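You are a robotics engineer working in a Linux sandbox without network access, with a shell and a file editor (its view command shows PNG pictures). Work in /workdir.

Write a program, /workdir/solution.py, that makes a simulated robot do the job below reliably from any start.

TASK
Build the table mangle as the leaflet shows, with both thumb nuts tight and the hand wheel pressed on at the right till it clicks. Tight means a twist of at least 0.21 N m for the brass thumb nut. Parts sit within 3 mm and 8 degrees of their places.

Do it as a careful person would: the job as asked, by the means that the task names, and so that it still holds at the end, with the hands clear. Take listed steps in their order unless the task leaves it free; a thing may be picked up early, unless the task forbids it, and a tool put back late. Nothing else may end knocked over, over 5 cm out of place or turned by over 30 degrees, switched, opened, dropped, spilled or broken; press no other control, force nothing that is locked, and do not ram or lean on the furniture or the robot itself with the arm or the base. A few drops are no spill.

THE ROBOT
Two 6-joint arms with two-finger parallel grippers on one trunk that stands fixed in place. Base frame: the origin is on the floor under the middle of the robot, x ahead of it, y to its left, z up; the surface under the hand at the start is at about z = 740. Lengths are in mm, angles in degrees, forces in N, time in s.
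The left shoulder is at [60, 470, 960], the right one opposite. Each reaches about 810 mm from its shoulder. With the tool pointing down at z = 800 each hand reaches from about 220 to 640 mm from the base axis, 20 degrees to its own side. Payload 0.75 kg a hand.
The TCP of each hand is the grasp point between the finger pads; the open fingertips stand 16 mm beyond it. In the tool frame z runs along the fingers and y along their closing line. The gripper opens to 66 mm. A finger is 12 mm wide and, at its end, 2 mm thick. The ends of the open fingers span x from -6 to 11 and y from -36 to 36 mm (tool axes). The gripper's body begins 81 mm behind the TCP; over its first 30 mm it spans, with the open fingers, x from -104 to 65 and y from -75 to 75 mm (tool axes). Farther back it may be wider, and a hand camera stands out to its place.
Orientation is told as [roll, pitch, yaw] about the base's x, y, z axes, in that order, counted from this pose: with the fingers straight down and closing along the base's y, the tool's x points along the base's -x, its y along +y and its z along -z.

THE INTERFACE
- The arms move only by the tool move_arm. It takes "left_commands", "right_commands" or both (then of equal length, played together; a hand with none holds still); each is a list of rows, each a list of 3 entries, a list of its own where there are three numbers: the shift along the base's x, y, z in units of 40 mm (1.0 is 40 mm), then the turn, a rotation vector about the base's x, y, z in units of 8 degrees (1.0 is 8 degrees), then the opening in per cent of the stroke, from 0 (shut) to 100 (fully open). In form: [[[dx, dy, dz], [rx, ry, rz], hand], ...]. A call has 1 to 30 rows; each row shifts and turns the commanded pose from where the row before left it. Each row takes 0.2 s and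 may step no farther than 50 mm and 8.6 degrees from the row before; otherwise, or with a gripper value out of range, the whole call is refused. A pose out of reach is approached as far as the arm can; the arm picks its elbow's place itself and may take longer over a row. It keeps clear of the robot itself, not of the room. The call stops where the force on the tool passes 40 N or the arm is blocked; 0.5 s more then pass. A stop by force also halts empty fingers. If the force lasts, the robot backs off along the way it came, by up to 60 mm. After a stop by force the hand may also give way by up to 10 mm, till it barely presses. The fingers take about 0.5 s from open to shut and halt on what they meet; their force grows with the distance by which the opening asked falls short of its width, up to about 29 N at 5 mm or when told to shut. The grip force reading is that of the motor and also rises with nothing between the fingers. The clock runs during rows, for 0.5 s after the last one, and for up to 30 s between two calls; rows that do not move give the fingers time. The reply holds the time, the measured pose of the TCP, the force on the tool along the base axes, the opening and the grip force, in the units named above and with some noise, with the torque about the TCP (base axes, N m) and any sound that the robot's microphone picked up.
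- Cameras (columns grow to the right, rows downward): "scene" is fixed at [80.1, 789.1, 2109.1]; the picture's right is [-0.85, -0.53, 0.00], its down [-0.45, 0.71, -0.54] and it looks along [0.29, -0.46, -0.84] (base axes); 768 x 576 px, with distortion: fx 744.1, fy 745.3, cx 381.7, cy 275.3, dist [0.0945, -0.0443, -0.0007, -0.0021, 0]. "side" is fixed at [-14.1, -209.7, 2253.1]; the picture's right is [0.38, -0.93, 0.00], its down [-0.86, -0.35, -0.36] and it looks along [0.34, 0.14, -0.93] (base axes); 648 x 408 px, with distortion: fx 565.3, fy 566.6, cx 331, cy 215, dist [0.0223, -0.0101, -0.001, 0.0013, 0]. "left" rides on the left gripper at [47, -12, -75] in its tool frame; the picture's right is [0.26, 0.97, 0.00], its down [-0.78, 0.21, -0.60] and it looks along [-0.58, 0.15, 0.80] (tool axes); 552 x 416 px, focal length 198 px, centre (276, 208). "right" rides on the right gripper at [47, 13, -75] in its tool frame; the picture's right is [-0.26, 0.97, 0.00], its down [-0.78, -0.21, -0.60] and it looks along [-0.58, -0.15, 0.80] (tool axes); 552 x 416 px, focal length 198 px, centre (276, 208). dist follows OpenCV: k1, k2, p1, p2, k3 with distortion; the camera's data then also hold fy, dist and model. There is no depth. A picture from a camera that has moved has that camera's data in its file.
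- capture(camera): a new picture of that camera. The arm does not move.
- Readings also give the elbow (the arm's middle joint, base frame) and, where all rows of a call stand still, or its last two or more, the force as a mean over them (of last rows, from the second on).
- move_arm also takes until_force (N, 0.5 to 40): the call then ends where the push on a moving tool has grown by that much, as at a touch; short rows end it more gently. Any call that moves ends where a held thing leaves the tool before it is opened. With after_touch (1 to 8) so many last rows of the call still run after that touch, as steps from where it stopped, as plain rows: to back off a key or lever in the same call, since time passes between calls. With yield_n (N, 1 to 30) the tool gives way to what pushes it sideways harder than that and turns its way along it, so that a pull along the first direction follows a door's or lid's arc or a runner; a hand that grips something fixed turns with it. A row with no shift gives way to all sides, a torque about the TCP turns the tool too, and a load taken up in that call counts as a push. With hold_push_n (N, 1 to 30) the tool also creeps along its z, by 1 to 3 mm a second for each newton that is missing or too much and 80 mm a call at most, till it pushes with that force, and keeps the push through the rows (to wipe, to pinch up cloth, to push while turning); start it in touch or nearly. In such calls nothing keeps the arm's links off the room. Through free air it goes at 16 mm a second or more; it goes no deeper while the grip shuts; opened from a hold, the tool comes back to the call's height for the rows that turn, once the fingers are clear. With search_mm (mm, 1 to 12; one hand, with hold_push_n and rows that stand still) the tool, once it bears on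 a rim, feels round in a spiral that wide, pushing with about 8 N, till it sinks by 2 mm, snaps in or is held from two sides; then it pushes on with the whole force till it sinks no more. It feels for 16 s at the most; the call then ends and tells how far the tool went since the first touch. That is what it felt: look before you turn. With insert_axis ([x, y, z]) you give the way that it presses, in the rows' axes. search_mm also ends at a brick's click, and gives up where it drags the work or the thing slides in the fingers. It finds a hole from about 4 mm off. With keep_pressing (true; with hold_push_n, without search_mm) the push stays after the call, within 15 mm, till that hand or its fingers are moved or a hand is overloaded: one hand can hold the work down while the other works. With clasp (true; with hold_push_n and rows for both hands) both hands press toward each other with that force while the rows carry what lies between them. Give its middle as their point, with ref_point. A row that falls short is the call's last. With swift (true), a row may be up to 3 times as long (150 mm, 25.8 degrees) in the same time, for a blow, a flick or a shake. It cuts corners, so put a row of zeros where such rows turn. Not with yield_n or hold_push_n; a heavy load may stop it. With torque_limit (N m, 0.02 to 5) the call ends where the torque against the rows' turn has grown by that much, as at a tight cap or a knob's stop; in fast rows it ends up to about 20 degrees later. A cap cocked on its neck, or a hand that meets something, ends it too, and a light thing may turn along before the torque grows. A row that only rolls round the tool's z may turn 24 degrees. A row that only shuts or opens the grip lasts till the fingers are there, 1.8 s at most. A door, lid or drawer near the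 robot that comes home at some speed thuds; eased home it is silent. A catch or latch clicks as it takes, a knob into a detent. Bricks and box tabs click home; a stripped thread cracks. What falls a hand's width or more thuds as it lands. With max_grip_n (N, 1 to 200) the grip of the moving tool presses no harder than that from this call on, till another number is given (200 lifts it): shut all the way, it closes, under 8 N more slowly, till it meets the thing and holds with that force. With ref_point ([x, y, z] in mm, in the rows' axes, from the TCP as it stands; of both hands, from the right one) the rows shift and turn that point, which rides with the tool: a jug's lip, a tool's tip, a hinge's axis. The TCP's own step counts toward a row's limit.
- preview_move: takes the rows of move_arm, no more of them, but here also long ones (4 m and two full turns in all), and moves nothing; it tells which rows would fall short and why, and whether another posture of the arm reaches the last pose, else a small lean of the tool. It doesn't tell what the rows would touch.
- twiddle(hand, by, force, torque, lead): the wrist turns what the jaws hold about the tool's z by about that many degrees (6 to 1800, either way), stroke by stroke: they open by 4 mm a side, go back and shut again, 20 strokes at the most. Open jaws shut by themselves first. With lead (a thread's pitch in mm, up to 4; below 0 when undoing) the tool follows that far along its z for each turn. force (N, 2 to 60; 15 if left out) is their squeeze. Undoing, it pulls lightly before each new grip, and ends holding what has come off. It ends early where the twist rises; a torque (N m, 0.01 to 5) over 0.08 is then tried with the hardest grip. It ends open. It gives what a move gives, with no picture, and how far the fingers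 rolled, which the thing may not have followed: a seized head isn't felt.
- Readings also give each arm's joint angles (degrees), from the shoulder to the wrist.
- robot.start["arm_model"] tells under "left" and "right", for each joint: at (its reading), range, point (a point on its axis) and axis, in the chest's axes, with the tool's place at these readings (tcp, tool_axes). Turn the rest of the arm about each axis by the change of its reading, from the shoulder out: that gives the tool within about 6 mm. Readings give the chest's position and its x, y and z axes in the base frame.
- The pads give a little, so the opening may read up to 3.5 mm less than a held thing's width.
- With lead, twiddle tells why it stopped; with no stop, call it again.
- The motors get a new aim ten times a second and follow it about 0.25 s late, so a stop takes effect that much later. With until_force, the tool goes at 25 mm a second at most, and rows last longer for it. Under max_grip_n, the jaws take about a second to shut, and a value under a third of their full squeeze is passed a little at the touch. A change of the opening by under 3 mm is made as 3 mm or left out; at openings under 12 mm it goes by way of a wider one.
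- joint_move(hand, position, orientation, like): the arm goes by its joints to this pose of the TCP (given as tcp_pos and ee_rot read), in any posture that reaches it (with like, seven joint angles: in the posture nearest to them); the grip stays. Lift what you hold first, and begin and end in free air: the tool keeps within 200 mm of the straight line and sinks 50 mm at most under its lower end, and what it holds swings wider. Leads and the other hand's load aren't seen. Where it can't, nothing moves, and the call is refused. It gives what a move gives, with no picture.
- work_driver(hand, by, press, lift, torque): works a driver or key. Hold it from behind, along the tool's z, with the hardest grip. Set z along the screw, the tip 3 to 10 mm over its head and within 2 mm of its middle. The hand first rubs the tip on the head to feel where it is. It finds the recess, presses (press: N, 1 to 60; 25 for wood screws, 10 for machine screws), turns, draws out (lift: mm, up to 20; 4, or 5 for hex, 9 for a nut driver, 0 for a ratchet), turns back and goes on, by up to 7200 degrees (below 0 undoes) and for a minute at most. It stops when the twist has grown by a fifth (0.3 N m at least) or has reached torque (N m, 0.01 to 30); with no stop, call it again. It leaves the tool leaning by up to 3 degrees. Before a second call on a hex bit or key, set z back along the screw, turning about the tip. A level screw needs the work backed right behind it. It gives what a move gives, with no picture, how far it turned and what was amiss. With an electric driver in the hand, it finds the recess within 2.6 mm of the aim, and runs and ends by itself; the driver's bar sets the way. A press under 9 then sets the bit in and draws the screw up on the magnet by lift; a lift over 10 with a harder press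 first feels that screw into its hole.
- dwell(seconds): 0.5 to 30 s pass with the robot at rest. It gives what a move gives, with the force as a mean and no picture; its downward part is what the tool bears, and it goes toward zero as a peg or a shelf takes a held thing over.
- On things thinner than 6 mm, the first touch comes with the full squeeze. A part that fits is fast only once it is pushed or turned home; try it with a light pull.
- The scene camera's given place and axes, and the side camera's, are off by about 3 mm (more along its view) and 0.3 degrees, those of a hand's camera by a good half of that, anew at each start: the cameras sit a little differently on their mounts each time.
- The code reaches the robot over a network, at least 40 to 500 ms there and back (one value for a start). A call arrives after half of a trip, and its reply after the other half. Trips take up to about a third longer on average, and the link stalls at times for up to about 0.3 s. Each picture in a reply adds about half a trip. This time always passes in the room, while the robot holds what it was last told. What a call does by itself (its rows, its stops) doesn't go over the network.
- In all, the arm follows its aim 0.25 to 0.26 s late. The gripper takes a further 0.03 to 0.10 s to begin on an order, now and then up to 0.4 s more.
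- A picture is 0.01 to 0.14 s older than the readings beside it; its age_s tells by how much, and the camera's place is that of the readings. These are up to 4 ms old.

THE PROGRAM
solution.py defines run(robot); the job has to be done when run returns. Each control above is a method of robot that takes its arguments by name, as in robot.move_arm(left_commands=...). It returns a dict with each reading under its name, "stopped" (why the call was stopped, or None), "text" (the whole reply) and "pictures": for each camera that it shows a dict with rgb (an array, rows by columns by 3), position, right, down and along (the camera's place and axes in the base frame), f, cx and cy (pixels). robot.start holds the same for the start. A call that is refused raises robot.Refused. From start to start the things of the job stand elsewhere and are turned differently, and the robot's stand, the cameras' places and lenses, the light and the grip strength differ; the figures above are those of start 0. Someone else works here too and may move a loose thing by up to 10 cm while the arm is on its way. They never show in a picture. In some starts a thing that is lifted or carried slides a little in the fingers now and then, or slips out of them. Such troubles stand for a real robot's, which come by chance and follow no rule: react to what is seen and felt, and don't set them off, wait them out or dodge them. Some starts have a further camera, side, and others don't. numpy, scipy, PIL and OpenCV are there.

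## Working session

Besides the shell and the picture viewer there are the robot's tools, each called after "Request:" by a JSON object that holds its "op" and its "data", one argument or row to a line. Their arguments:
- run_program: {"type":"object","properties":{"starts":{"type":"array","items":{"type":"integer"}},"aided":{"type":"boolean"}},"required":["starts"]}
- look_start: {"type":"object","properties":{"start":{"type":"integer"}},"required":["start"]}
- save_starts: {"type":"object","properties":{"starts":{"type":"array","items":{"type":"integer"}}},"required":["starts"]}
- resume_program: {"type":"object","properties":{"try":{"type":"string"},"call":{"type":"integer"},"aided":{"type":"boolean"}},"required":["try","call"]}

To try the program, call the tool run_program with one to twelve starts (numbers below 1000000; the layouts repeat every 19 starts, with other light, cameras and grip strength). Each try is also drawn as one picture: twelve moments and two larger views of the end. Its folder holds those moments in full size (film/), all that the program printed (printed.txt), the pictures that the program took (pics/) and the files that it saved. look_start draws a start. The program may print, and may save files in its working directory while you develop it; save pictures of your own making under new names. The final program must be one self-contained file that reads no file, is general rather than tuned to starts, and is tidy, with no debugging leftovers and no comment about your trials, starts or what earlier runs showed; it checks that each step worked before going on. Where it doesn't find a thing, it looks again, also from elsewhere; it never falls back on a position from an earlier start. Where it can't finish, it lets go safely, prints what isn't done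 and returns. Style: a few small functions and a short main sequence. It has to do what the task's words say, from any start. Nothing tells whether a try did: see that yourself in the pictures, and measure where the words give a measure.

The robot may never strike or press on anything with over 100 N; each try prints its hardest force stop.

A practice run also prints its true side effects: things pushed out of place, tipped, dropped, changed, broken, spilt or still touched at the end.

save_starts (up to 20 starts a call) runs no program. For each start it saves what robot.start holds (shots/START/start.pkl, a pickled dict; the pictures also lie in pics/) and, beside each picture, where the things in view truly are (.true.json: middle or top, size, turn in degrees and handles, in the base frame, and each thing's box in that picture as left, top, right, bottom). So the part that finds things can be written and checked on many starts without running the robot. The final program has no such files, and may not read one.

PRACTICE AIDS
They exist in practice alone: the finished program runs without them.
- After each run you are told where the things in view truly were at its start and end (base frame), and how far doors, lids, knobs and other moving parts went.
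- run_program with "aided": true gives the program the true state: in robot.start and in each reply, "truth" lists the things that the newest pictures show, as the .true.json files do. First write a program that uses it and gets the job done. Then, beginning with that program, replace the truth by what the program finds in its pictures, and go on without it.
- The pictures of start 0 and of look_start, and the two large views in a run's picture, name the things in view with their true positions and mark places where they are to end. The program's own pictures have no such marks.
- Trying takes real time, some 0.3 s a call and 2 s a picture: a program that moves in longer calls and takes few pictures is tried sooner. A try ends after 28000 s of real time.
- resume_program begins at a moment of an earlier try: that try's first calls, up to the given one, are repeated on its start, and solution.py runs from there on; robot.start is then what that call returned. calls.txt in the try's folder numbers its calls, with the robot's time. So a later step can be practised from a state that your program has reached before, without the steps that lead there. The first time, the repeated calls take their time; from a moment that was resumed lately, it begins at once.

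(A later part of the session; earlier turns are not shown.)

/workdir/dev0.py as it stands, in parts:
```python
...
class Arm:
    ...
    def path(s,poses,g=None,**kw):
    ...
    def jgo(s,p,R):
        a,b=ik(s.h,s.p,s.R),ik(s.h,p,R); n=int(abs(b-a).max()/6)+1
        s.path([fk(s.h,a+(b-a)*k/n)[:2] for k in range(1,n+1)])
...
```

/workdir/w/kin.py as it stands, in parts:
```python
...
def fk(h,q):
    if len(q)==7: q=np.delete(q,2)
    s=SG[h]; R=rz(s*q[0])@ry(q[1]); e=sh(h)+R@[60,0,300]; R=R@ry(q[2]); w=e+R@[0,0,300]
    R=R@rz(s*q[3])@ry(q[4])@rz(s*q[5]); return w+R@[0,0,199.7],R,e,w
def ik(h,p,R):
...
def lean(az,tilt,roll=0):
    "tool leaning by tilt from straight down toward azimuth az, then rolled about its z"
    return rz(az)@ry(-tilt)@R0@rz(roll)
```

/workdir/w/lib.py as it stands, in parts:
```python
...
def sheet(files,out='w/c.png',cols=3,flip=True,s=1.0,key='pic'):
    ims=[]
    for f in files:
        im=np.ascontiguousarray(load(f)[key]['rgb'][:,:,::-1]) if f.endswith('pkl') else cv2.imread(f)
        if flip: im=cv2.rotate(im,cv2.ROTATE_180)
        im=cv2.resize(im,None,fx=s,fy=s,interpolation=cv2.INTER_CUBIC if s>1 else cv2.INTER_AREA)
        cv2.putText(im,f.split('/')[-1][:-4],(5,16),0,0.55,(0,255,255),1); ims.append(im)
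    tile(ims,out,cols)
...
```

```bash
cd /workdir; cat w/lib.py w/kin.py w/geo.py w/fitframe.py w/kc.py
```

```text
import cv2, numpy as np, json, pickle, glob
def crop(path,x0,y0,x1,y1,s=4,out='w/c.png'):
    im=cv2.imread(path)[y0:y1,x0:x1]
    im=cv2.resize(im,None,fx=s,fy=s,interpolation=cv2.INTER_CUBIC)
    cv2.imwrite(out,im); return im
def cam_load(png):
    c=json.load(open(png[:-4]+'.json')); c['rgb']=cv2.imread(png)[:,:,::-1]; return c
def camRK(c):
    R=np.array([c['right'],c['down'],c['along']]); u,_,v=np.linalg.svd(R); R=u@v
    K=np.array([[c['f'],0,c['cx']],[0,c.get('fy',c['f']),c['cy']],[0,0,1.]])
    return R,np.array(c['position']),K,np.array(c.get('dist',[0,0,0,0,0]),float)
def proj(c,P):
    R,p,K,d=camRK(c)
    return cv2.projectPoints((np.atleast_2d(P)-p)@R.T,np.zeros(3),np.zeros(3),K,d)[0][:,0]
def ray(c,uv):
    R,p,K,d=camRK(c)
    n=cv2.undistortPoints(np.array(uv,float).reshape(-1,1,2),K,d)[:,0]
    return p,np.c_[n,np.ones(len(n))]@R
def onplane(c,uv,z=740):
    p,d=ray(c,uv); return p+d*((z-p[2])/d[:,2:3])
def load(p): return pickle.load(open(p,'rb'))
def sheet(files,out='w/c.png',cols=3,flip=True,s=1.0,key='pic'):
    ims=[]
    for f in files:
        im=np.ascontiguousarray(load(f)[key]['rgb'][:,:,::-1]) if f.endswith('pkl') else cv2.imread(f)
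        if flip: im=cv2.rotate(im,cv2.ROTATE_180)
        im=cv2.resize(im,None,fx=s,fy=s,interpolation=cv2.INTER_CUBIC if s>1 else cv2.INTER_AREA)
        cv2.putText(im,f.split('/')[-1][:-4],(5,16),0,0.55,(0,255,255),1); ims.append(im)
    tile(ims,out,cols)
def tile(ims,out='w/c.png',cols=3):
    H=max(i.shape[0] for i in ims); W=max(i.shape[1] for i in ims)
    ims=[cv2.copyMakeBorder(i,0,H-i.shape[0],0,W-i.shape[1],0) for i in ims]
    while len(ims)%cols: ims.append(ims[0]*0)
    cv2.imwrite(out,np.vstack([np.hstack(ims[i:i+cols]) for i in range(0,len(ims),cols)]))
CAL2={'left':([.44,.11,-.03,.39,-1.43,1.1],[0,0,0,.38,.17,0],[-.4,-.68,2.12,0,0,0]),'right':([.13,.46,-.39,-1.88,1.25,3.38],[0,0,0,.23,0,0],[-.1,.83,-2.99,-.1,.19,.16])}
def true_tool(h,r):
    from kin import fk; from geo import T4
    return T4(*fk(h,np.delete(r[h+'_joint angles'],2)+CAL2[h][0])[1::-1])
def true_cam(o):
    from kin import fk; from geo import T4,Cam,inv,expT
    h=o['hand']; cam=Cam(o['pic']); T=T4(*fk(h,o['r'][h+'_joint angles'])[1::-1]); cam.C=inv(T)@cam.T@expT(np.array(CAL2[h][2])); cam.T=true_tool(h,o['r'])@cam.C; return cam
import numpy as np
from scipy.spatial.transform import Rotation as Rot
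R0=np.diag([-1.,1,-1])
def rx(a): a=np.radians(a); c,s=np.cos(a),np.sin(a); return np.array([[1,0,0],[0,c,-s],[0,s,c]])
def ry(a): a=np.radians(a); c,s=np.cos(a),np.sin(a); return np.array([[c,0,s],[0,1,0],[-s,0,c]])
def rz(a): a=np.radians(a); c,s=np.cos(a),np.sin(a); return np.array([[c,-s,0],[s,c,0],[0,0,1]])
def rpy(r,p,y): return rz(y)@ry(p)@rx(r)@R0
SG={'left':-1,'right':1}
def sh(h): return np.array([60,-470.*SG[h],960])
def fk(h,q):
    if len(q)==7: q=np.delete(q,2)
    s=SG[h]; R=rz(s*q[0])@ry(q[1]); e=sh(h)+R@[60,0,300]; R=R@ry(q[2]); w=e+R@[0,0,300]
    R=R@rz(s*q[3])@ry(q[4])@rz(s*q[5]); return w+R@[0,0,199.7],R,e,w
def ik(h,p,R):
    s=SG[h]; w=np.asarray(p)-199.7*R[:,2]-sh(h); a,b=np.hypot(60,300),300.; d=np.linalg.norm(w)
    if d>a+b: return None
    yaw=np.degrees(np.arctan2(w[1],w[0])); off=np.degrees(np.arctan2(60,300))
    bend=np.degrees(np.arccos((d*d-a*a-b*b)/(2*a*b)))
    q2=np.degrees(np.arctan2(np.hypot(w[0],w[1]),w[2])-np.arccos((d*d+a*a-b*b)/(2*a*d)))-off
    q3=bend+off
    M=(rz(yaw)@ry(q2+q3)).T@R
    q5=np.degrees(np.arccos(np.clip(M[2,2],-1,1))); q4=np.degrees(np.arctan2(M[1,2],M[0,2])); q6=np.degrees(np.arctan2(M[2,1],-M[2,0]))
    return np.array([s*yaw,q2,q3,s*q4,q5,s*q6])
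def ok(q): return q is not None and q[1]<69 and q[2]>20 and abs(q[3])<170 and 10<q[4]<124 and abs(q[5])<172
def lean(az,tilt,roll=0):
    "tool leaning by tilt from straight down toward azimuth az, then rolled about its z"
    return rz(az)@ry(-tilt)@R0@rz(roll)
import numpy as np, cv2
from scipy.spatial import ConvexHull
from scipy.spatial.transform import Rotation as Rot
def box(x0,x1,y0,y1,z0,z1): return np.array([[x,y,z] for x in(x0,x1) for y in(y0,y1) for z in(z0,z1)],float)
def rod(r,z0,z1,x=0,y=0,r1=None,n=24):
    a=np.arange(n)*2*np.pi/n; r1=r if r1 is None else r1; k=1+np.pi**2/n**2/3
    return np.vstack([np.c_[x+k*q*np.cos(a),y+k*q*np.sin(a),np.full(n,z)] for q,z in((r,z0),(r1,z1))])
def hull(V):
    H=ConvexHull(V); eq=H.equations; key=np.round(eq/[1,1,1,100],4); _,i,inv=np.unique(key+0.,axis=0,return_index=True,return_inverse=True); inv=inv.ravel()
    E=[]
    for s,(tri,nb) in enumerate(zip(H.simplices,H.neighbors)):
        for k in range(3):
            if nb[k]>s and eq[s,:3]@eq[nb[k],:3]<0.9999: E.append((tri[(k+1)%3],tri[(k+2)%3],s,nb[k]))
    return eq[i],np.array(E),eq[:,:3]
class Model:
    def __init__(s,solids,step=3):
        s.V=np.vstack([v for v,_ in solids]); s.planes=[]; s.cols=[c for _,c in solids]; A=[];B=[];T=[];N1=[];N2=[];C=[]; o=0
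        for k,(v,c) in enumerate(solids):
            pl,E,nn=hull(v); s.planes.append(pl)
            for a,b,f,g in E:
                n=max(1,int(round(np.linalg.norm(v[a]-v[b])/step)))
                for t in (np.arange(n)+.5)/n: A.append(a+o);B.append(b+o);T.append(t);N1.append(nn[f]);N2.append(nn[g]);C.append(k)
            o+=len(v)
        s.A,s.B,s.T,s.N1,s.N2,s.C=map(np.array,(A,B,T,N1,N2,C)); s.P=s.pts(s.V); d=s.V[s.B]-s.V[s.A]; s.D=d/np.linalg.norm(d,axis=1)[:,None]
    def pts(s,V): return V[s.A]*(1-s.T[:,None])+V[s.B]*s.T[:,None]
    def cast(s,o,D):
        best=np.full(len(D),np.inf); idx=np.full(len(D),-1); N=np.zeros((len(D),3))
        for k,pl in enumerate(s.planes):
            if s.cols[k]=='hole': continue
            den=D@pl[:,:3].T; den[abs(den)<1e-12]=1e-12; t=-(pl[:,:3]@o+pl[:,3])/den
            tin=np.where(den<0,t,-np.inf); j=tin.argmax(1); ti=tin.max(1); to=np.where(den>0,t,np.inf).min(1)
            m=(ti<to)&(ti>0)&(ti<best); best[m]=ti[m]; idx[m]=k; N[m]=pl[j[m],:3]
        return best,idx,N
def T4(R=np.eye(3),p=(0,0,0)):
    T=np.eye(4); T[:3,:3]=R; T[:3,3]=p; return T
def ap(T,P): return P@T[:3,:3].T+T[:3,3]
inv=np.linalg.inv
def expT(x): return T4(Rot.from_rotvec(x[3:],degrees=True).as_matrix(),x[:3])
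def logT(T): return np.r_[T[:3,3],Rot.from_matrix(T[:3,:3]).as_rotvec(degrees=True)]
class Cam:
    def __init__(s,c):
        R=np.array([c['right'],c['down'],c['along']]).T; u,_,v=np.linalg.svd(R); s.T=T4(u@v,c['position'])
        s.f,s.c=c['f'],np.array([c['cx'],c['cy']]); rgb=np.ascontiguousarray(c['rgb'])
        if 'dist' in c:
            K=np.array([[c['f'],0,c['cx']],[0,c['fy'],c['cy']],[0,0,1.]]); K2=K.copy(); K2[1,1]=c['f']
            m=cv2.initUndistortRectifyMap(K,np.array(c['dist'],float),None,K2,rgb.shape[1::-1],cv2.CV_32FC1); rgb=cv2.remap(rgb,*m,cv2.INTER_CUBIC)
        s.rgb=rgb; s.F=rgb.astype(np.float32); s.mask=np.zeros(rgb.shape[:2],np.uint8)
    def px(s,Pc): return s.f*Pc[:,:2]/Pc[:,2:]+s.c
    def dirs(s,uv): return np.c_[(uv-s.c)/s.f,np.ones(len(uv))]
def samp(im,uv): 
    u=uv.astype(np.float32); return cv2.remap(im,np.ascontiguousarray(u[...,0]),np.ascontiguousarray(u[...,1]),cv2.INTER_LINEAR,borderMode=cv2.BORDER_REPLICATE)
def edges(cam,M,T):
    "T: model in camera. visible samples"
    Ti=inv(T); o=Ti[:3,3]; v=o-M.P; a,b=(v*M.N1).sum(1)>0,(v*M.N2).sum(1)>0
    i=np.where((a!=b)|(a&b&((M.N1*M.N2).sum(1)<.85)))[0]; Pc=ap(T,M.P[i]); k=Pc[:,2]>15; i,Pc=i[k],Pc[k]
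    uv=cam.px(Pc); H,W=cam.mask.shape; k=(uv>3).all(1)&(uv<[W-4,H-4]).all(1); i,Pc,uv=i[k],Pc[k],uv[k]
    k=cam.mask[uv[:,1].astype(int),uv[:,0].astype(int)]==0; i,Pc,uv=i[k],Pc[k],uv[k]
    if len(i)==0: return i,uv,uv,i,i
    t,_,_=M.cast(o,M.P[i]-o); k=t>1-.4/Pc[:,2]; i,Pc,uv=i[k],Pc[k],uv[k]
    d=cam.px(Pc+.01*M.D[i]@T[:3,:3].T)-uv; n=np.c_[d[:,1],-d[:,0]]/np.maximum(np.linalg.norm(d,axis=1),1e-9)[:,None]
    t1,i1,n1=M.cast(o,cam.dirs(uv+n*1.2)@Ti[:3,:3].T); t2,i2,n2=M.cast(o,cam.dirs(uv-n*1.2)@Ti[:3,:3].T)
    cols=np.array(M.cols+['bg']); c1,c2=cols[i1],cols[i2]
    k=(c1!=c2)|((c1!='bg')&((n1*n2).sum(1)<.85))|(cols[M.C[i]]=='hole')
    sw=(t1<t2); n[sw]*=-1; cin=np.where(sw,c1,c2); cout=np.where(sw,c2,c1)
    return i[k],uv[k],n[k],cin[k],cout[k]
def draw(cam,items,s=3,pad=15,roi=None):
    U=[edges(cam,M,T)[1] for M,T in items]; A=np.vstack(U)
    if roi is None:
        if len(A)==0: return np.zeros((10,10,3),np.uint8)
        x0,y0=np.maximum(A.min(0)-pad,0).astype(int); x1,y1=(A.max(0)+pad).astype(int)
    else: x0,y0,x1,y1=roi
    im=cam.rgb[y0:y1,x0:x1,::-1]
    if s>50: s=s/max(im.shape[:2])
    im=cv2.resize(im,None,fx=s,fy=s,interpolation=cv2.INTER_CUBIC)
    for u in A: cv2.circle(im,tuple(int(v) for v in np.round(((u-[x0,y0]+.5)*s-.5)*16)),10,(255,0,255),-1,cv2.LINE_AA,4)
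    return im
import sys; sys.path.insert(0,'/workdir/w')
from lib import *; from kin import *; from geo import *
np.set_printoptions(precision=2,suppress=True,linewidth=200)
D0=dict(bx0=-72,bx1=48,by=125,bz=12,y0=86,y1=102,s=12,px=28,top=170,zs=45,fx=-68,fz=62,fy0=86,fy1=102)
def frame(d):
    S=[(box(d['bx0'],d['bx1'],-d['by'],d['by'],0,d['bz']),'green')]
    for g in (-1,1):
        y0,y1=g*d['y0'],g*d['y1']
        S+=[(box(d['s'],d['px'],y0,y1,d['zs'],d['top']),'green'),(box(-d['s'],-d['px'],y0,y1,d['zs'],d['top']),'green'),(box(-d['px'],d['px'],y0,y1,d['bz'],d['zs']),'green'),(box(d['fx'],-d['px'],g*d['fy0'],g*d['fy1'],d['bz'],d['fz']),'green')]
    return S
def green(cam):
    F=cv2.GaussianBlur(cam.F,(0,0),.6)+4; return np.clip(np.log(F[...,1]/F[...,0])/.35,0,1)
def search(cam,uv,n,cin,cout,rng,G):
    s=np.arange(-rng-1,rng+1.01,.5); Q=uv[:,None]+s[None,:,None]*n[:,None]
    L=samp(np.sqrt(cam.F),Q); g=np.linalg.norm(L[:,2:]-L[:,:-2],axis=2)
    if rng>3:
        p=samp(G,Q); g=np.where((cout=='bg')[:,None],p[:,:-2]-p[:,2:],0)*5
    g=g*(samp(cam.mask.astype(np.float32),Q)[:,1:-1]==0); s=s[1:-1]
    j=np.clip((g*np.exp(-.5*(s/rng)**2)).argmax(1),1,len(s)-2); r=np.arange(len(j)); a,b,c=g[r,j-1],g[r,j],g[r,j+1]
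    off=s[j]+.25*np.clip((a-c)/np.minimum(a-2*b+c,-1e-6),-2,2)
    return off,(b>=a)&(b>=c)&(b>.5)
def fit(cam,M,T,ranges=(25,25,18,12,8,6,4,3,2,2),sig=(8,8,8,5,5,5)):
    G=green(cam); T0=T
    for rng in ranges:
        i,uv,n,ci,co=edges(cam,M,T)
        if len(i)<20: return None
        off,okk=search(cam,uv,n,ci,co,rng,G); i,uv,n,off=i[okk],uv[okk],n[okk],off[okk]; tg=uv+n*off[:,None]
        for it in range(4):
            Pc=ap(T,M.P[i]); u=cam.px(Pc); r=((tg-u)*n).sum(1)
            J=np.array([((cam.px(ap(expT(e*1e-3),Pc))-u)*n).sum(1)/1e-3 for e in np.eye(6)]).T
            w=1/(1+(r/(rng*.3))**2)/(rng*1.)**2; Pm=np.diag(1/np.array(sig)**2.)
            T=expT(np.linalg.solve(J.T@(J*w[:,None])+Pm,J.T@(r*w)-Pm@logT(T@inv(T0))))@T
    return T,i,n,tg,r
def fmask(cam):
    d=(cv2.GaussianBlur(cam.F,(0,0),1.5).max(2)<48)&(green(cam)<.5); d=cv2.morphologyEx(d.astype(np.uint8),cv2.MORPH_OPEN,np.ones((7,7)))
    cam.mask=cv2.dilate(d,np.ones((9,9)))
def bundle(V,build,d,free,fixed_pose=()):
    M=Model(build(d)); VV=lambda d:np.vstack([v for v,_ in build(d)]); P0=M.pts(VV(d)); dP=[(M.pts(VV({**d,k:d[k]+.01}))-P0)/.01 for k in free]
    H=np.eye(len(free))*.05; g=np.zeros(len(free)); rs=[]
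    for v in V:
        cam=v['cam']; o=fit(cam,M,v['T'],(3,2,2))
        if o is None: continue
        T,i,n,tg,r=o; v['T']=T; v['r']=r; Pc=ap(T,M.P[i]); u=cam.px(Pc)
        J=np.array([((cam.px(ap(expT(e*1e-3),Pc))-u)*n).sum(1)/1e-3 for e in np.eye(6)]).T
        K=np.array([((cam.px(ap(T,M.P[i]+.01*p[i]))-u)*n).sum(1)/.01 for p in dP]).T
        w=1/(1+(r/.6)**2); A=J.T@(J*w[:,None])+np.eye(6)*1e-3; B=J.T@(K*w[:,None])
        H+=K.T@(K*w[:,None])-B.T@np.linalg.solve(A,B); g+=K.T@(r*w)-B.T@np.linalg.solve(A,J.T@(r*w)); rs+=list(r)
    x=np.linalg.solve(H,g); print('med',np.median(np.abs(rs)))
    return {**d,**{k:round(float(d[k]+a),2) for k,a in zip(free,x)}}
if __name__=='__main__':
    M=Model(frame(D0)); W=T4(rz(0),[599,102,740]); ims=[];V=[]
    for k in 'r5 r6 r7 r8 r9 r10 r11 l0 l1 l2 l3 l4'.split():
        o=load(f'runs/005_start2/{k}.pkl'); cam=Cam(o['pic']); fmask(cam); T=fit(cam,M,inv(cam.T)@W)[0]; V.append(dict(cam=cam,T=T,k=k))
    d=D0
    for it in range(14): d=bundle(V,frame,d,[k for k in d if k!='by'])
    print(d); M=Model(frame(d))
    for v in V: print(v['k'],logT(inv(W)@v['cam'].T@v['T']),np.median(abs(v['r']))); ims.append(draw(v['cam'],[(M,v['T'])],s=460))
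    tile(ims,cols=4); pickle.dump((d,V),open('w/ff.pkl','wb'))
import sys; sys.path.insert(0,'/workdir/w')
from fitframe import *
from scipy.optimize import least_squares
d,V=load('w/ff3.pkl')
V=[v for v in V if np.median(abs(v['r']))<.42 and len(v['r'])>120]
def torques(h,q):
    p,R,e,w=fk(h,q); s=sh(h); S=SG[h]; A=rz(S*q[0]); B=A@ry(q[1]+q[2]); C=B@rz(S*q[3])
    ax=[np.array([0,0,S]),A[:,1],A[:,1],B[:,2]*S,C[:,1],R[:,2]*S]; pt=[s,s,e,w,w,w]
    ms=[(1,.8,s*.3+e*.7),(2,.75,e*.45+w*.55),(5,.75,w+R@[-12,0,85])]
    return np.array([sum(ax[j]@np.cross((c-pt[j])/1000,[0,0,-9.81*m]) for k,m,c in ms if k>=j) for j in range(6)])
for v in V:
    h=v['o']['hand']; r=v['o']['r']; v['h']=h; v['q']=ik(h,r[h+'_tcp_pos'],rpy(*r[h+'_ee_rot'])); q=np.delete(r[h+'_joint angles'],2); v['q']=q
    v['C']=inv(T4(*fk(h,q)[1::-1]))@v['Tc']; v['tau']=torques(h,q); v['qc']=ik(h,*v['o']['cmd'])
def res(x,mode,pr=True):
    W=T4(rz(x[2]),[589+x[0],102+x[1],740]); sc=1+x[3]/100; out=[]
    for v in V:
        y=x[4:34] if v['h']=='left' else x[34:64]
        q=v['q']+y[:6]+y[6:12]*v['tau']*('g' in mode)+y[18:24]*np.tanh(v['tau']/.05)*('b' in mode)+y[24:30]*np.tanh((v['qc']-v['q'])/.1)*('d' in mode)
        T=T4(*fk(v['h'],q)[1::-1])@v['C']@expT(y[12:18]); Tm=v['T'].copy(); Tm[:3,3]*=sc
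        c=T4(p=[0,0,100]); out.append(logT(inv(W@c)@T@Tm@c)*[1,1,1,3,3,3])
    out=np.array(out)
    if not pr: return out/[1,1,1,3,3,3]
    sg=np.r_[50,50,10,3,np.tile(np.r_[[2]*6,[2]*6,2,2,2,.2,.2,.2,[1]*12],2)]
    return np.r_[out.ravel(),x/sg]
for mode in ('','g','gb','gbd'):
    s=least_squares(res,np.zeros(64),args=(mode,),loss='soft_l1',max_nfev=12); r=res(s.x,mode,False); print(mode,'rms',1.48*np.median(abs(r),0),s.x[:4])
    if mode in('g','gbd'): print(s.x[4:].reshape(-1,6))
    if mode=='g': rg=r
for v,a in list(zip(V,rg))[:24]: print(v['k'],a,v['tau'],v['qc']-v['q'])
```

View /workdir/start0/pics/000_scene.png

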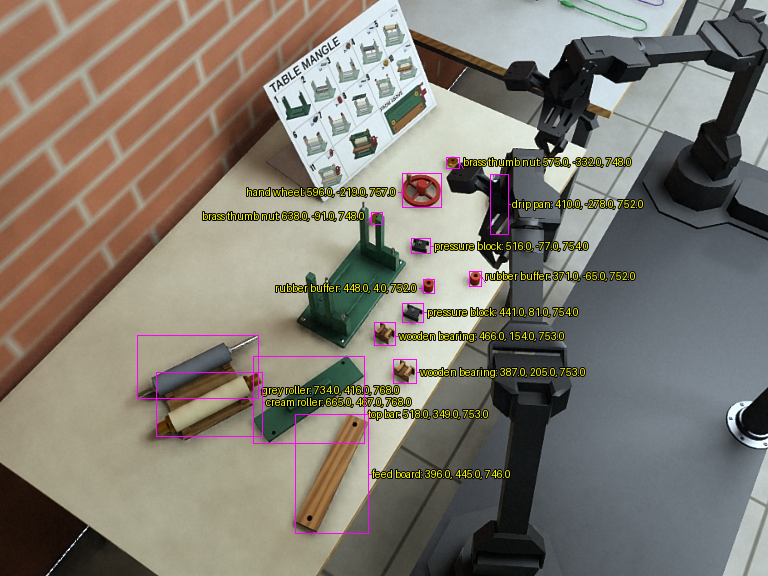

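```bash
cd /workdir; python -c "
import sys; sys.path.insert(0,'w')
from lib import *
sheet([f'runs/005_start2/{k}.pkl' for k in 'r1 r2 r3 r4'.split()],'w/c.png',2,True,1.6)
sheet([f'runs/005_start2/{k}.pkl' for k in 'r12 r13 r14 r15 r16 r17 l8 l9 l10 l12 l13 l14'.split()],'w/c2.png',3,True,1.0)
"; cat shots/2/pics/000_scene.true.json | head -c 5000; ls runs/005_start2
```

```text
{"time_s": 0.0, "things": [{"name": "drip pan", "centre": [432.0, -233.0, 752.0], "size": [168.0, 58.0, 24.0], "yaw": -96.0, "tilt": 0, "foot_top_z": [740.0, 764.0], "box": [322, 396, 373, 514]}, {"name": "wooden bearing", "centre": [454.0, 224.0, 753.0], "size": [25.0, 36.0, 27.0], "yaw": -104.0, "tilt": 0, "foot_top_z": [740.0, 767.0], "box": [341, 237, 362, 257]}, {"name": "pressure block", "centre": [362.0, 75.0, 754.0], "size": [25.0, 36.0, 29.0], "yaw": -111.0, "tilt": 0, "foot_top_z": [740.0, 769.0], "box": [291, 292, 316, 311]}, {"name": "rubber buffer", "centre": [465.0, -19.0, 752.0], "size": [22.0, 22.0, 24.0], "yaw": -100.0, "tilt": 0, "foot_top_z": [740.0, 764.0], "box": [358, 327, 372, 347]}, {"name": "wooden bearing", "centre": [424.0, 84.0, 753.0], "size": [25.0, 36.0, 27.0], "yaw": -110.0, "tilt": 0, "foot_top_z": [740.0, 767.0], "box": [326, 284, 350, 308]}, {"name": "pressure block", "centre": [376.0, 20.0, 754.0], "size": [25.0, 36.0, 29.0], "yaw": -120.0, "tilt": 0, "foot_top_z": [740.0, 769.0], "box": [297, 313, 324, 333]}, {"name": "rubber buffer", "centre": [407.0, -96.0, 752.0], "size": [22.0, 22.0, 24.0], "yaw": -81.0, "tilt": 0, "foot_top_z": [740.0, 764.0], "box": [323, 364, 338, 386]}, {"name": "grey roller", "centre": [688.0, 433.0, 768.0], "size": [40.0, 40.0, 252.0], "yaw": 163.0, "tilt": 90, "foot_top_z": [747.0, 788.0], "box": [441, 151, 467, 212]}, {"name": "cream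 roller", "centre": [612.0, 472.0, 768.0], "size": [40.0, 40.0, 206.0], "yaw": -17.0, "tilt": 90, "foot_top_z": [747.0, 788.0], "box": [402, 146, 431, 201]}, {"name": "top bar", "centre": [505.0, 404.0, 753.0], "size": [224.0, 56.0, 26.0], "yaw": -85.0, "tilt": 0, "foot_top_z": [740.0, 766.0], "box": [352, 171, 394, 232]}, {"name": "feed board", "centre": [386.0, 424.0, 746.0], "size": [220.0, 42.0, 12.0], "yaw": -99.0, "tilt": 0, "foot_top_z": [740.0, 752.0], "box": [298, 168, 334, 228]}, {"name": "brass thumb nut", "centre": [539.0, -129.0, 748.0], "size": [28.0, 28.0, 17.0], "yaw": -105.0, "tilt": 0, "foot_top_z": [740.0, 757.0], "box": [409, 377, 428, 396]}, {"name": "brass thumb nut", "centre": [543.0, -191.0, 748.0], "size": [28.0, 28.0, 17.0], "yaw": -85.0, "tilt": 0, "foot_top_z": [740.0, 757.0], "box": [416, 410, 436, 430]}, {"name": "hand wheel", "centre": [631.0, -172.0, 757.0], "size": [92.0, 92.0, 34.0], "yaw": -84.0, "tilt": 0, "foot_top_z": [740.0, 774.0], "box": [452, 381, 517, 437]}]}calls.txt
film
film.png
l0.pkl
l1.pkl
l10.pkl
l12.pkl
l13.pkl
l14.pkl
l15.pkl
l2.pkl
l3.pkl
l4.pkl
l5.pkl
l7.pkl
l8.pkl
l9.pkl
pics
printed.txt
r0.pkl
r1.pkl
r10.pkl
r11.pkl
r12.pkl
r13.pkl
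r14.pkl
r15.pkl
r16.pkl
r17.pkl
r2.pkl
r3.pkl
r4.pkl
r5.pkl
r6.pkl
r7.pkl
r8.pkl
r9.pkl
solution.py
```

View /workdir/w/c.png

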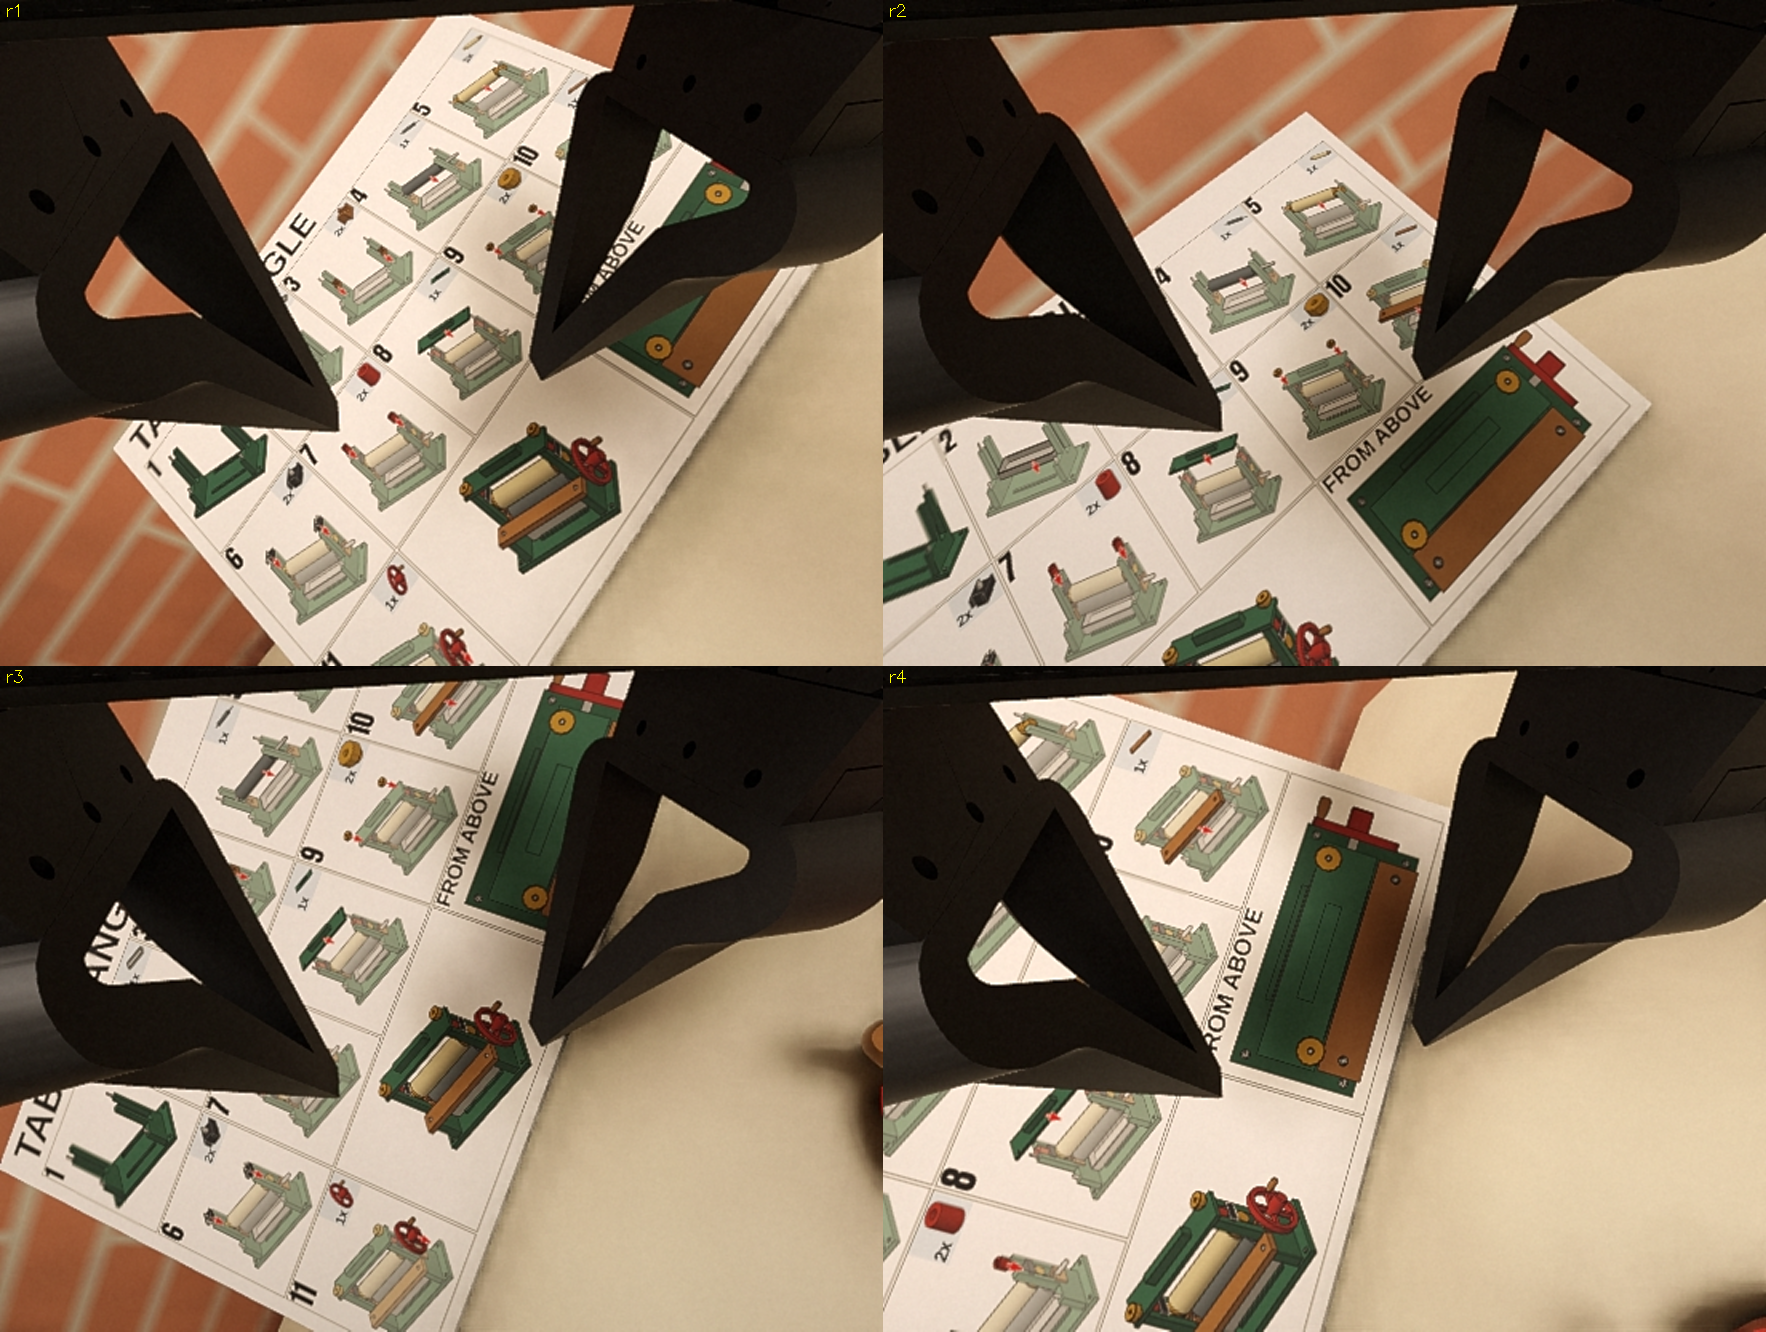

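View /workdir/w/c2.png

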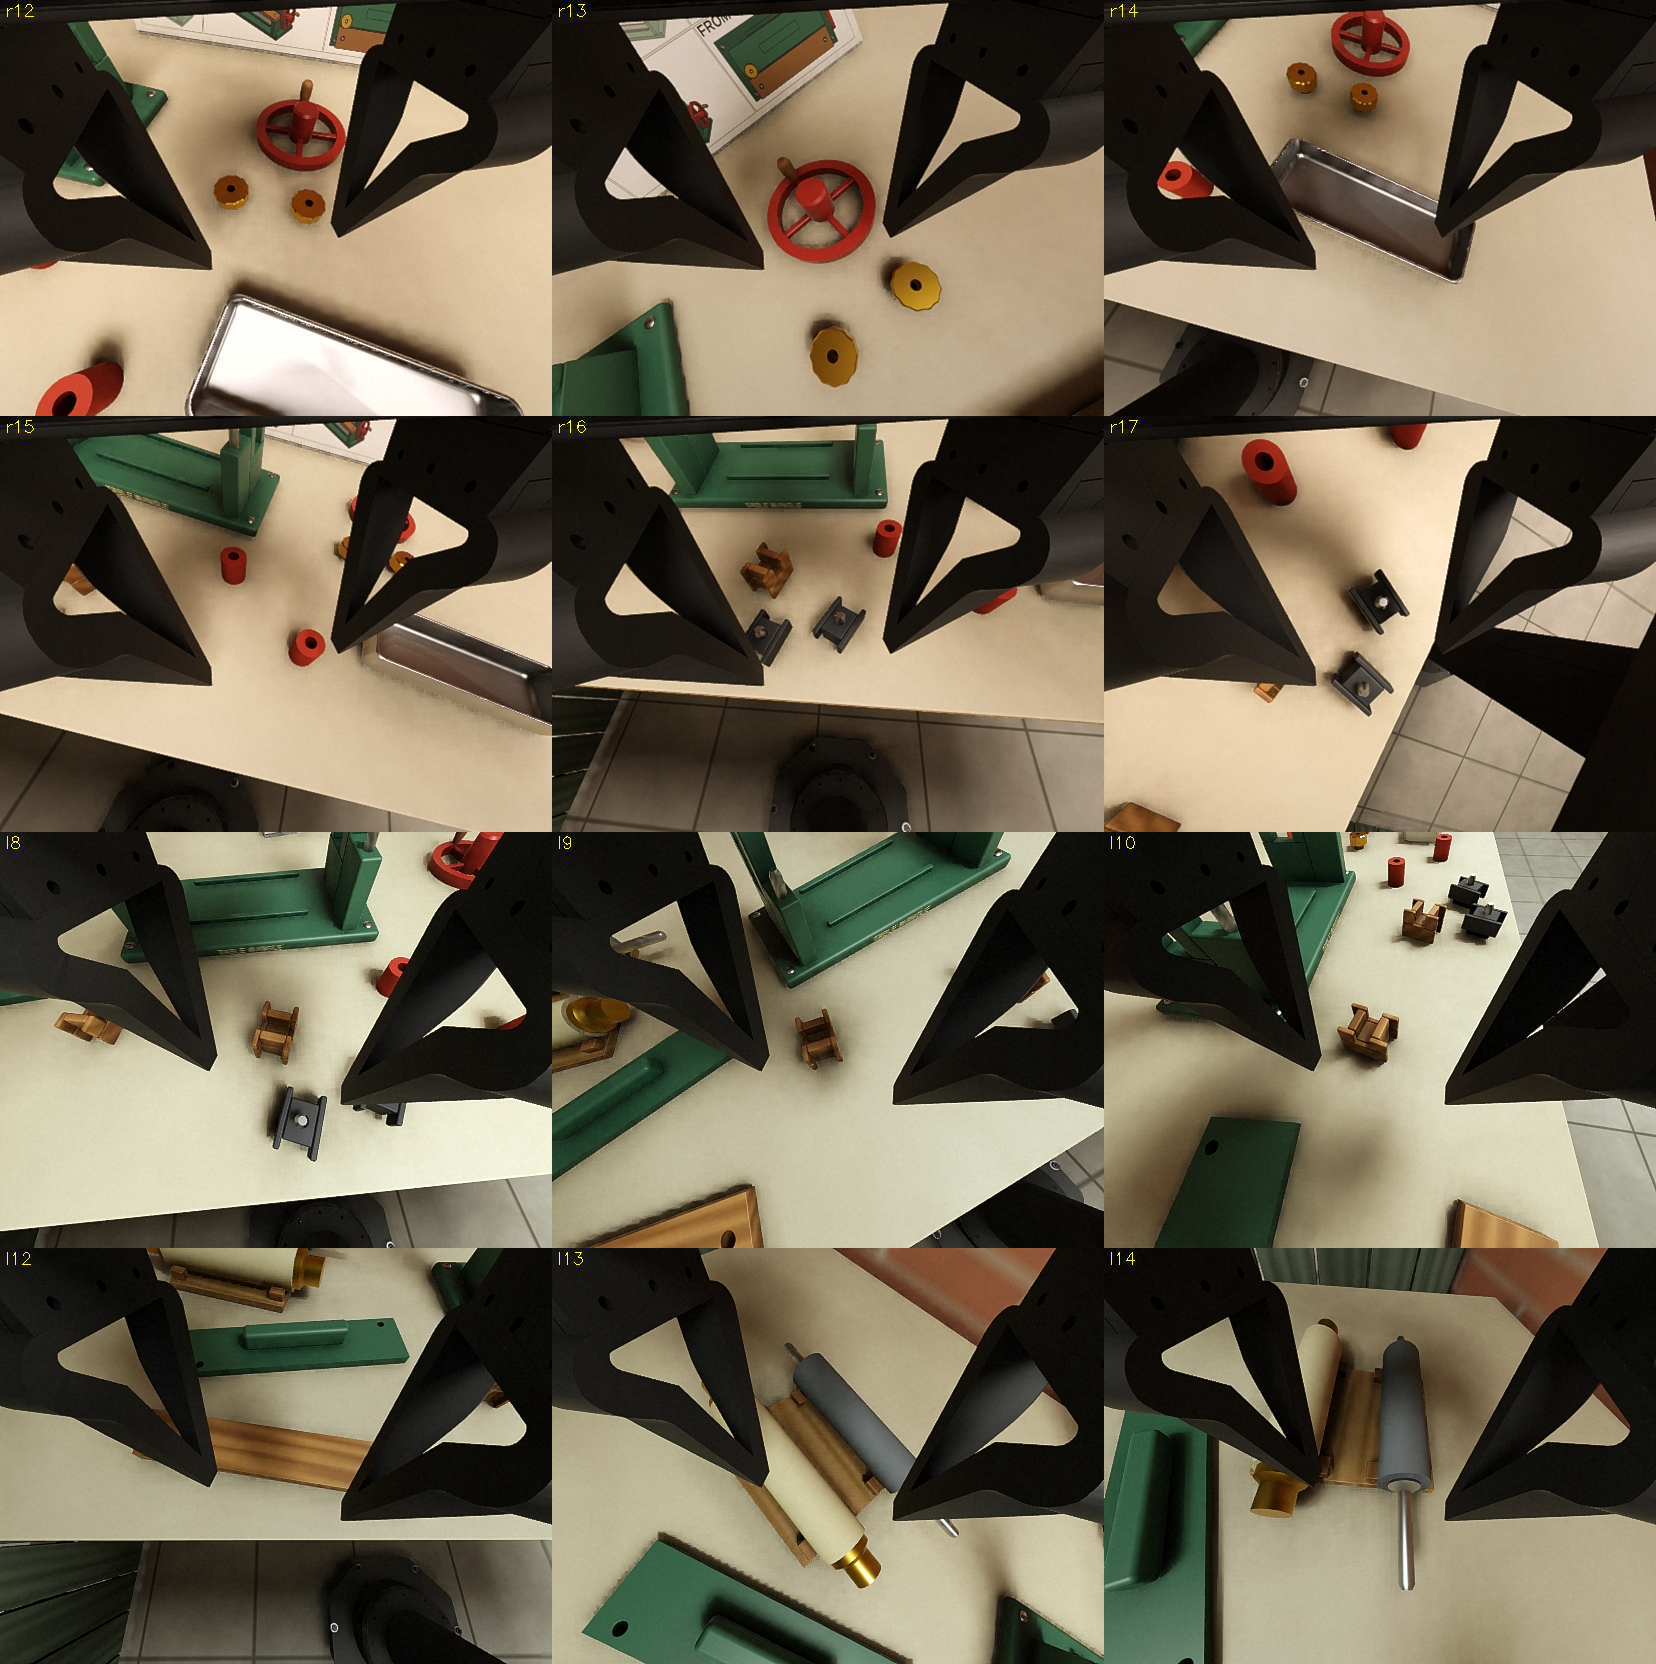

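```bash
cd /workdir; cat > solution.py <<'EOF'
import sys; sys.path.insert(0,'/workdir')
from dev0 import *
def run(robot):
    log=[]
    A=Arm(robot,'left')
    def cmd(qs,tag):
        A.path([fk('left',q)[:2] for q in qs]); log.append((tag,np.array(qs[-1]),{k:v for k,v in A.r.items() if k not in('truth','pictures')}))
    for n,(p,R) in enumerate([((450,250,1000),lean(-30,10)),((590,10,1010),lean(0,58)),((400,420,850),lean(0,0))]):
        q0=ik('left',np.array(p,float),R); print(q0)
        A.jgo(np.array(p,float),R)
        amp=np.array([1.5,1.5,2,5,4,5])
        tri=np.r_[np.linspace(0,1,5),np.linspace(1,-1,13)[1:],np.linspace(-1,1,13)[1:]]
        for t in tri: cmd([q0+amp*t],(n,'tri'))
        for k in range(3):
            A.r=robot.dwell(seconds=2); log.append(((n,'dwell'),q0+amp,{k:v for k,v in A.r.items() if k not in('truth','pictures')}))
        cmd([q0-amp],(n,'jump')); cmd([q0-amp],(n,'hold')); cmd([q0-amp],(n,'hold'))
        cmd([q0+amp*.8*(-.8)**k for k in range(12) for _ in range(2)]+[q0],(n,'dither'))
    pickle.dump(log,open('log.pkl','wb'))
    print(A.r['text'])
    print('\n'*3000)
EOF
```

```text
(no output)
```

Request:
{"op": "run_program", "data": {
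  "starts": [2]
}}

```text
start 2: the program ran to its end; ended at 134 s after 111 calls; force stops 1, the hardest at 49 N; side effects: none; picture: runs/008_start2/film.png
truly, at the start (base frame, mm): drip pan middle [432.0, -233.0, 752.0], turned -96.0 degrees; wooden bearing middle [454.0, 224.0, 753.0], turned -104.0 degrees; pressure block middle [362.0, 75.0, 754.0], turned -111.0 degrees; rubber buffer middle [465.0, -19.0, 752.0], turned -100.0 degrees; wooden bearing middle [424.0, 84.0, 753.0], turned -110.0 degrees; pressure block middle [376.0, 20.0, 754.0], turned -120.0 degrees; rubber buffer middle [407.0, -96.0, 752.0], turned -81.0 degrees; grey roller middle [688.0, 433.0, 768.0], turned 163.0 degrees; cream roller middle [612.0, 472.0, 768.0], turned -17.0 degrees; top bar middle [505.0, 404.0, 753.0], turned -85.0 degrees; feed board middle [386.0, 424.0, 746.0], turned -99.0 degrees; brass thumb nut middle [539.0, -129.0, 748.0], turned -105.0 degrees; brass thumb nut middle [543.0, -191.0, 748.0], turned -85.0 degrees; hand wheel middle [631.0, -172.0, 757.0], turned -84.0 degrees
truly, at the end (base frame, mm): drip pan middle [432.0, -233.0, 752.0], turned -96.0 degrees; wooden bearing middle [454.0, 224.0, 753.0], turned -104.0 degrees; pressure block middle [362.0, 75.0, 754.0], turned -111.0 degrees; rubber buffer middle [465.0, -19.0, 752.0], turned -100.0 degrees; wooden bearing middle [424.0, 84.0, 753.0], turned -110.0 degrees; pressure block middle [376.0, 20.0, 754.0], turned -120.0 degrees; rubber buffer middle [407.0, -96.0, 752.0], turned -81.0 degrees; grey roller middle [688.0, 433.0, 768.0], turned 163.0 degrees; cream roller middle [612.0, 472.0, 768.0], turned -17.0 degrees; top bar middle [505.0, 404.0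, 753.0], turned -85.0 degrees; feed board middle [386.0, 424.0, 746.0], turned -99.0 degrees; brass thumb nut middle [539.0, -129.0, 748.0], turned -105.0 degrees; brass thumb nut middle [543.0, -191.0, 748.0], turned -85.0 degrees; hand wheel middle [631.0, -172.0, 757.0], turned -84.0 degrees; roller rest middle [652.0, 460.0, 748.0], turned -108.0 degrees; mangle leaflet middle [871.0, -124.0, 873.0], turned -83.0 degrees
```

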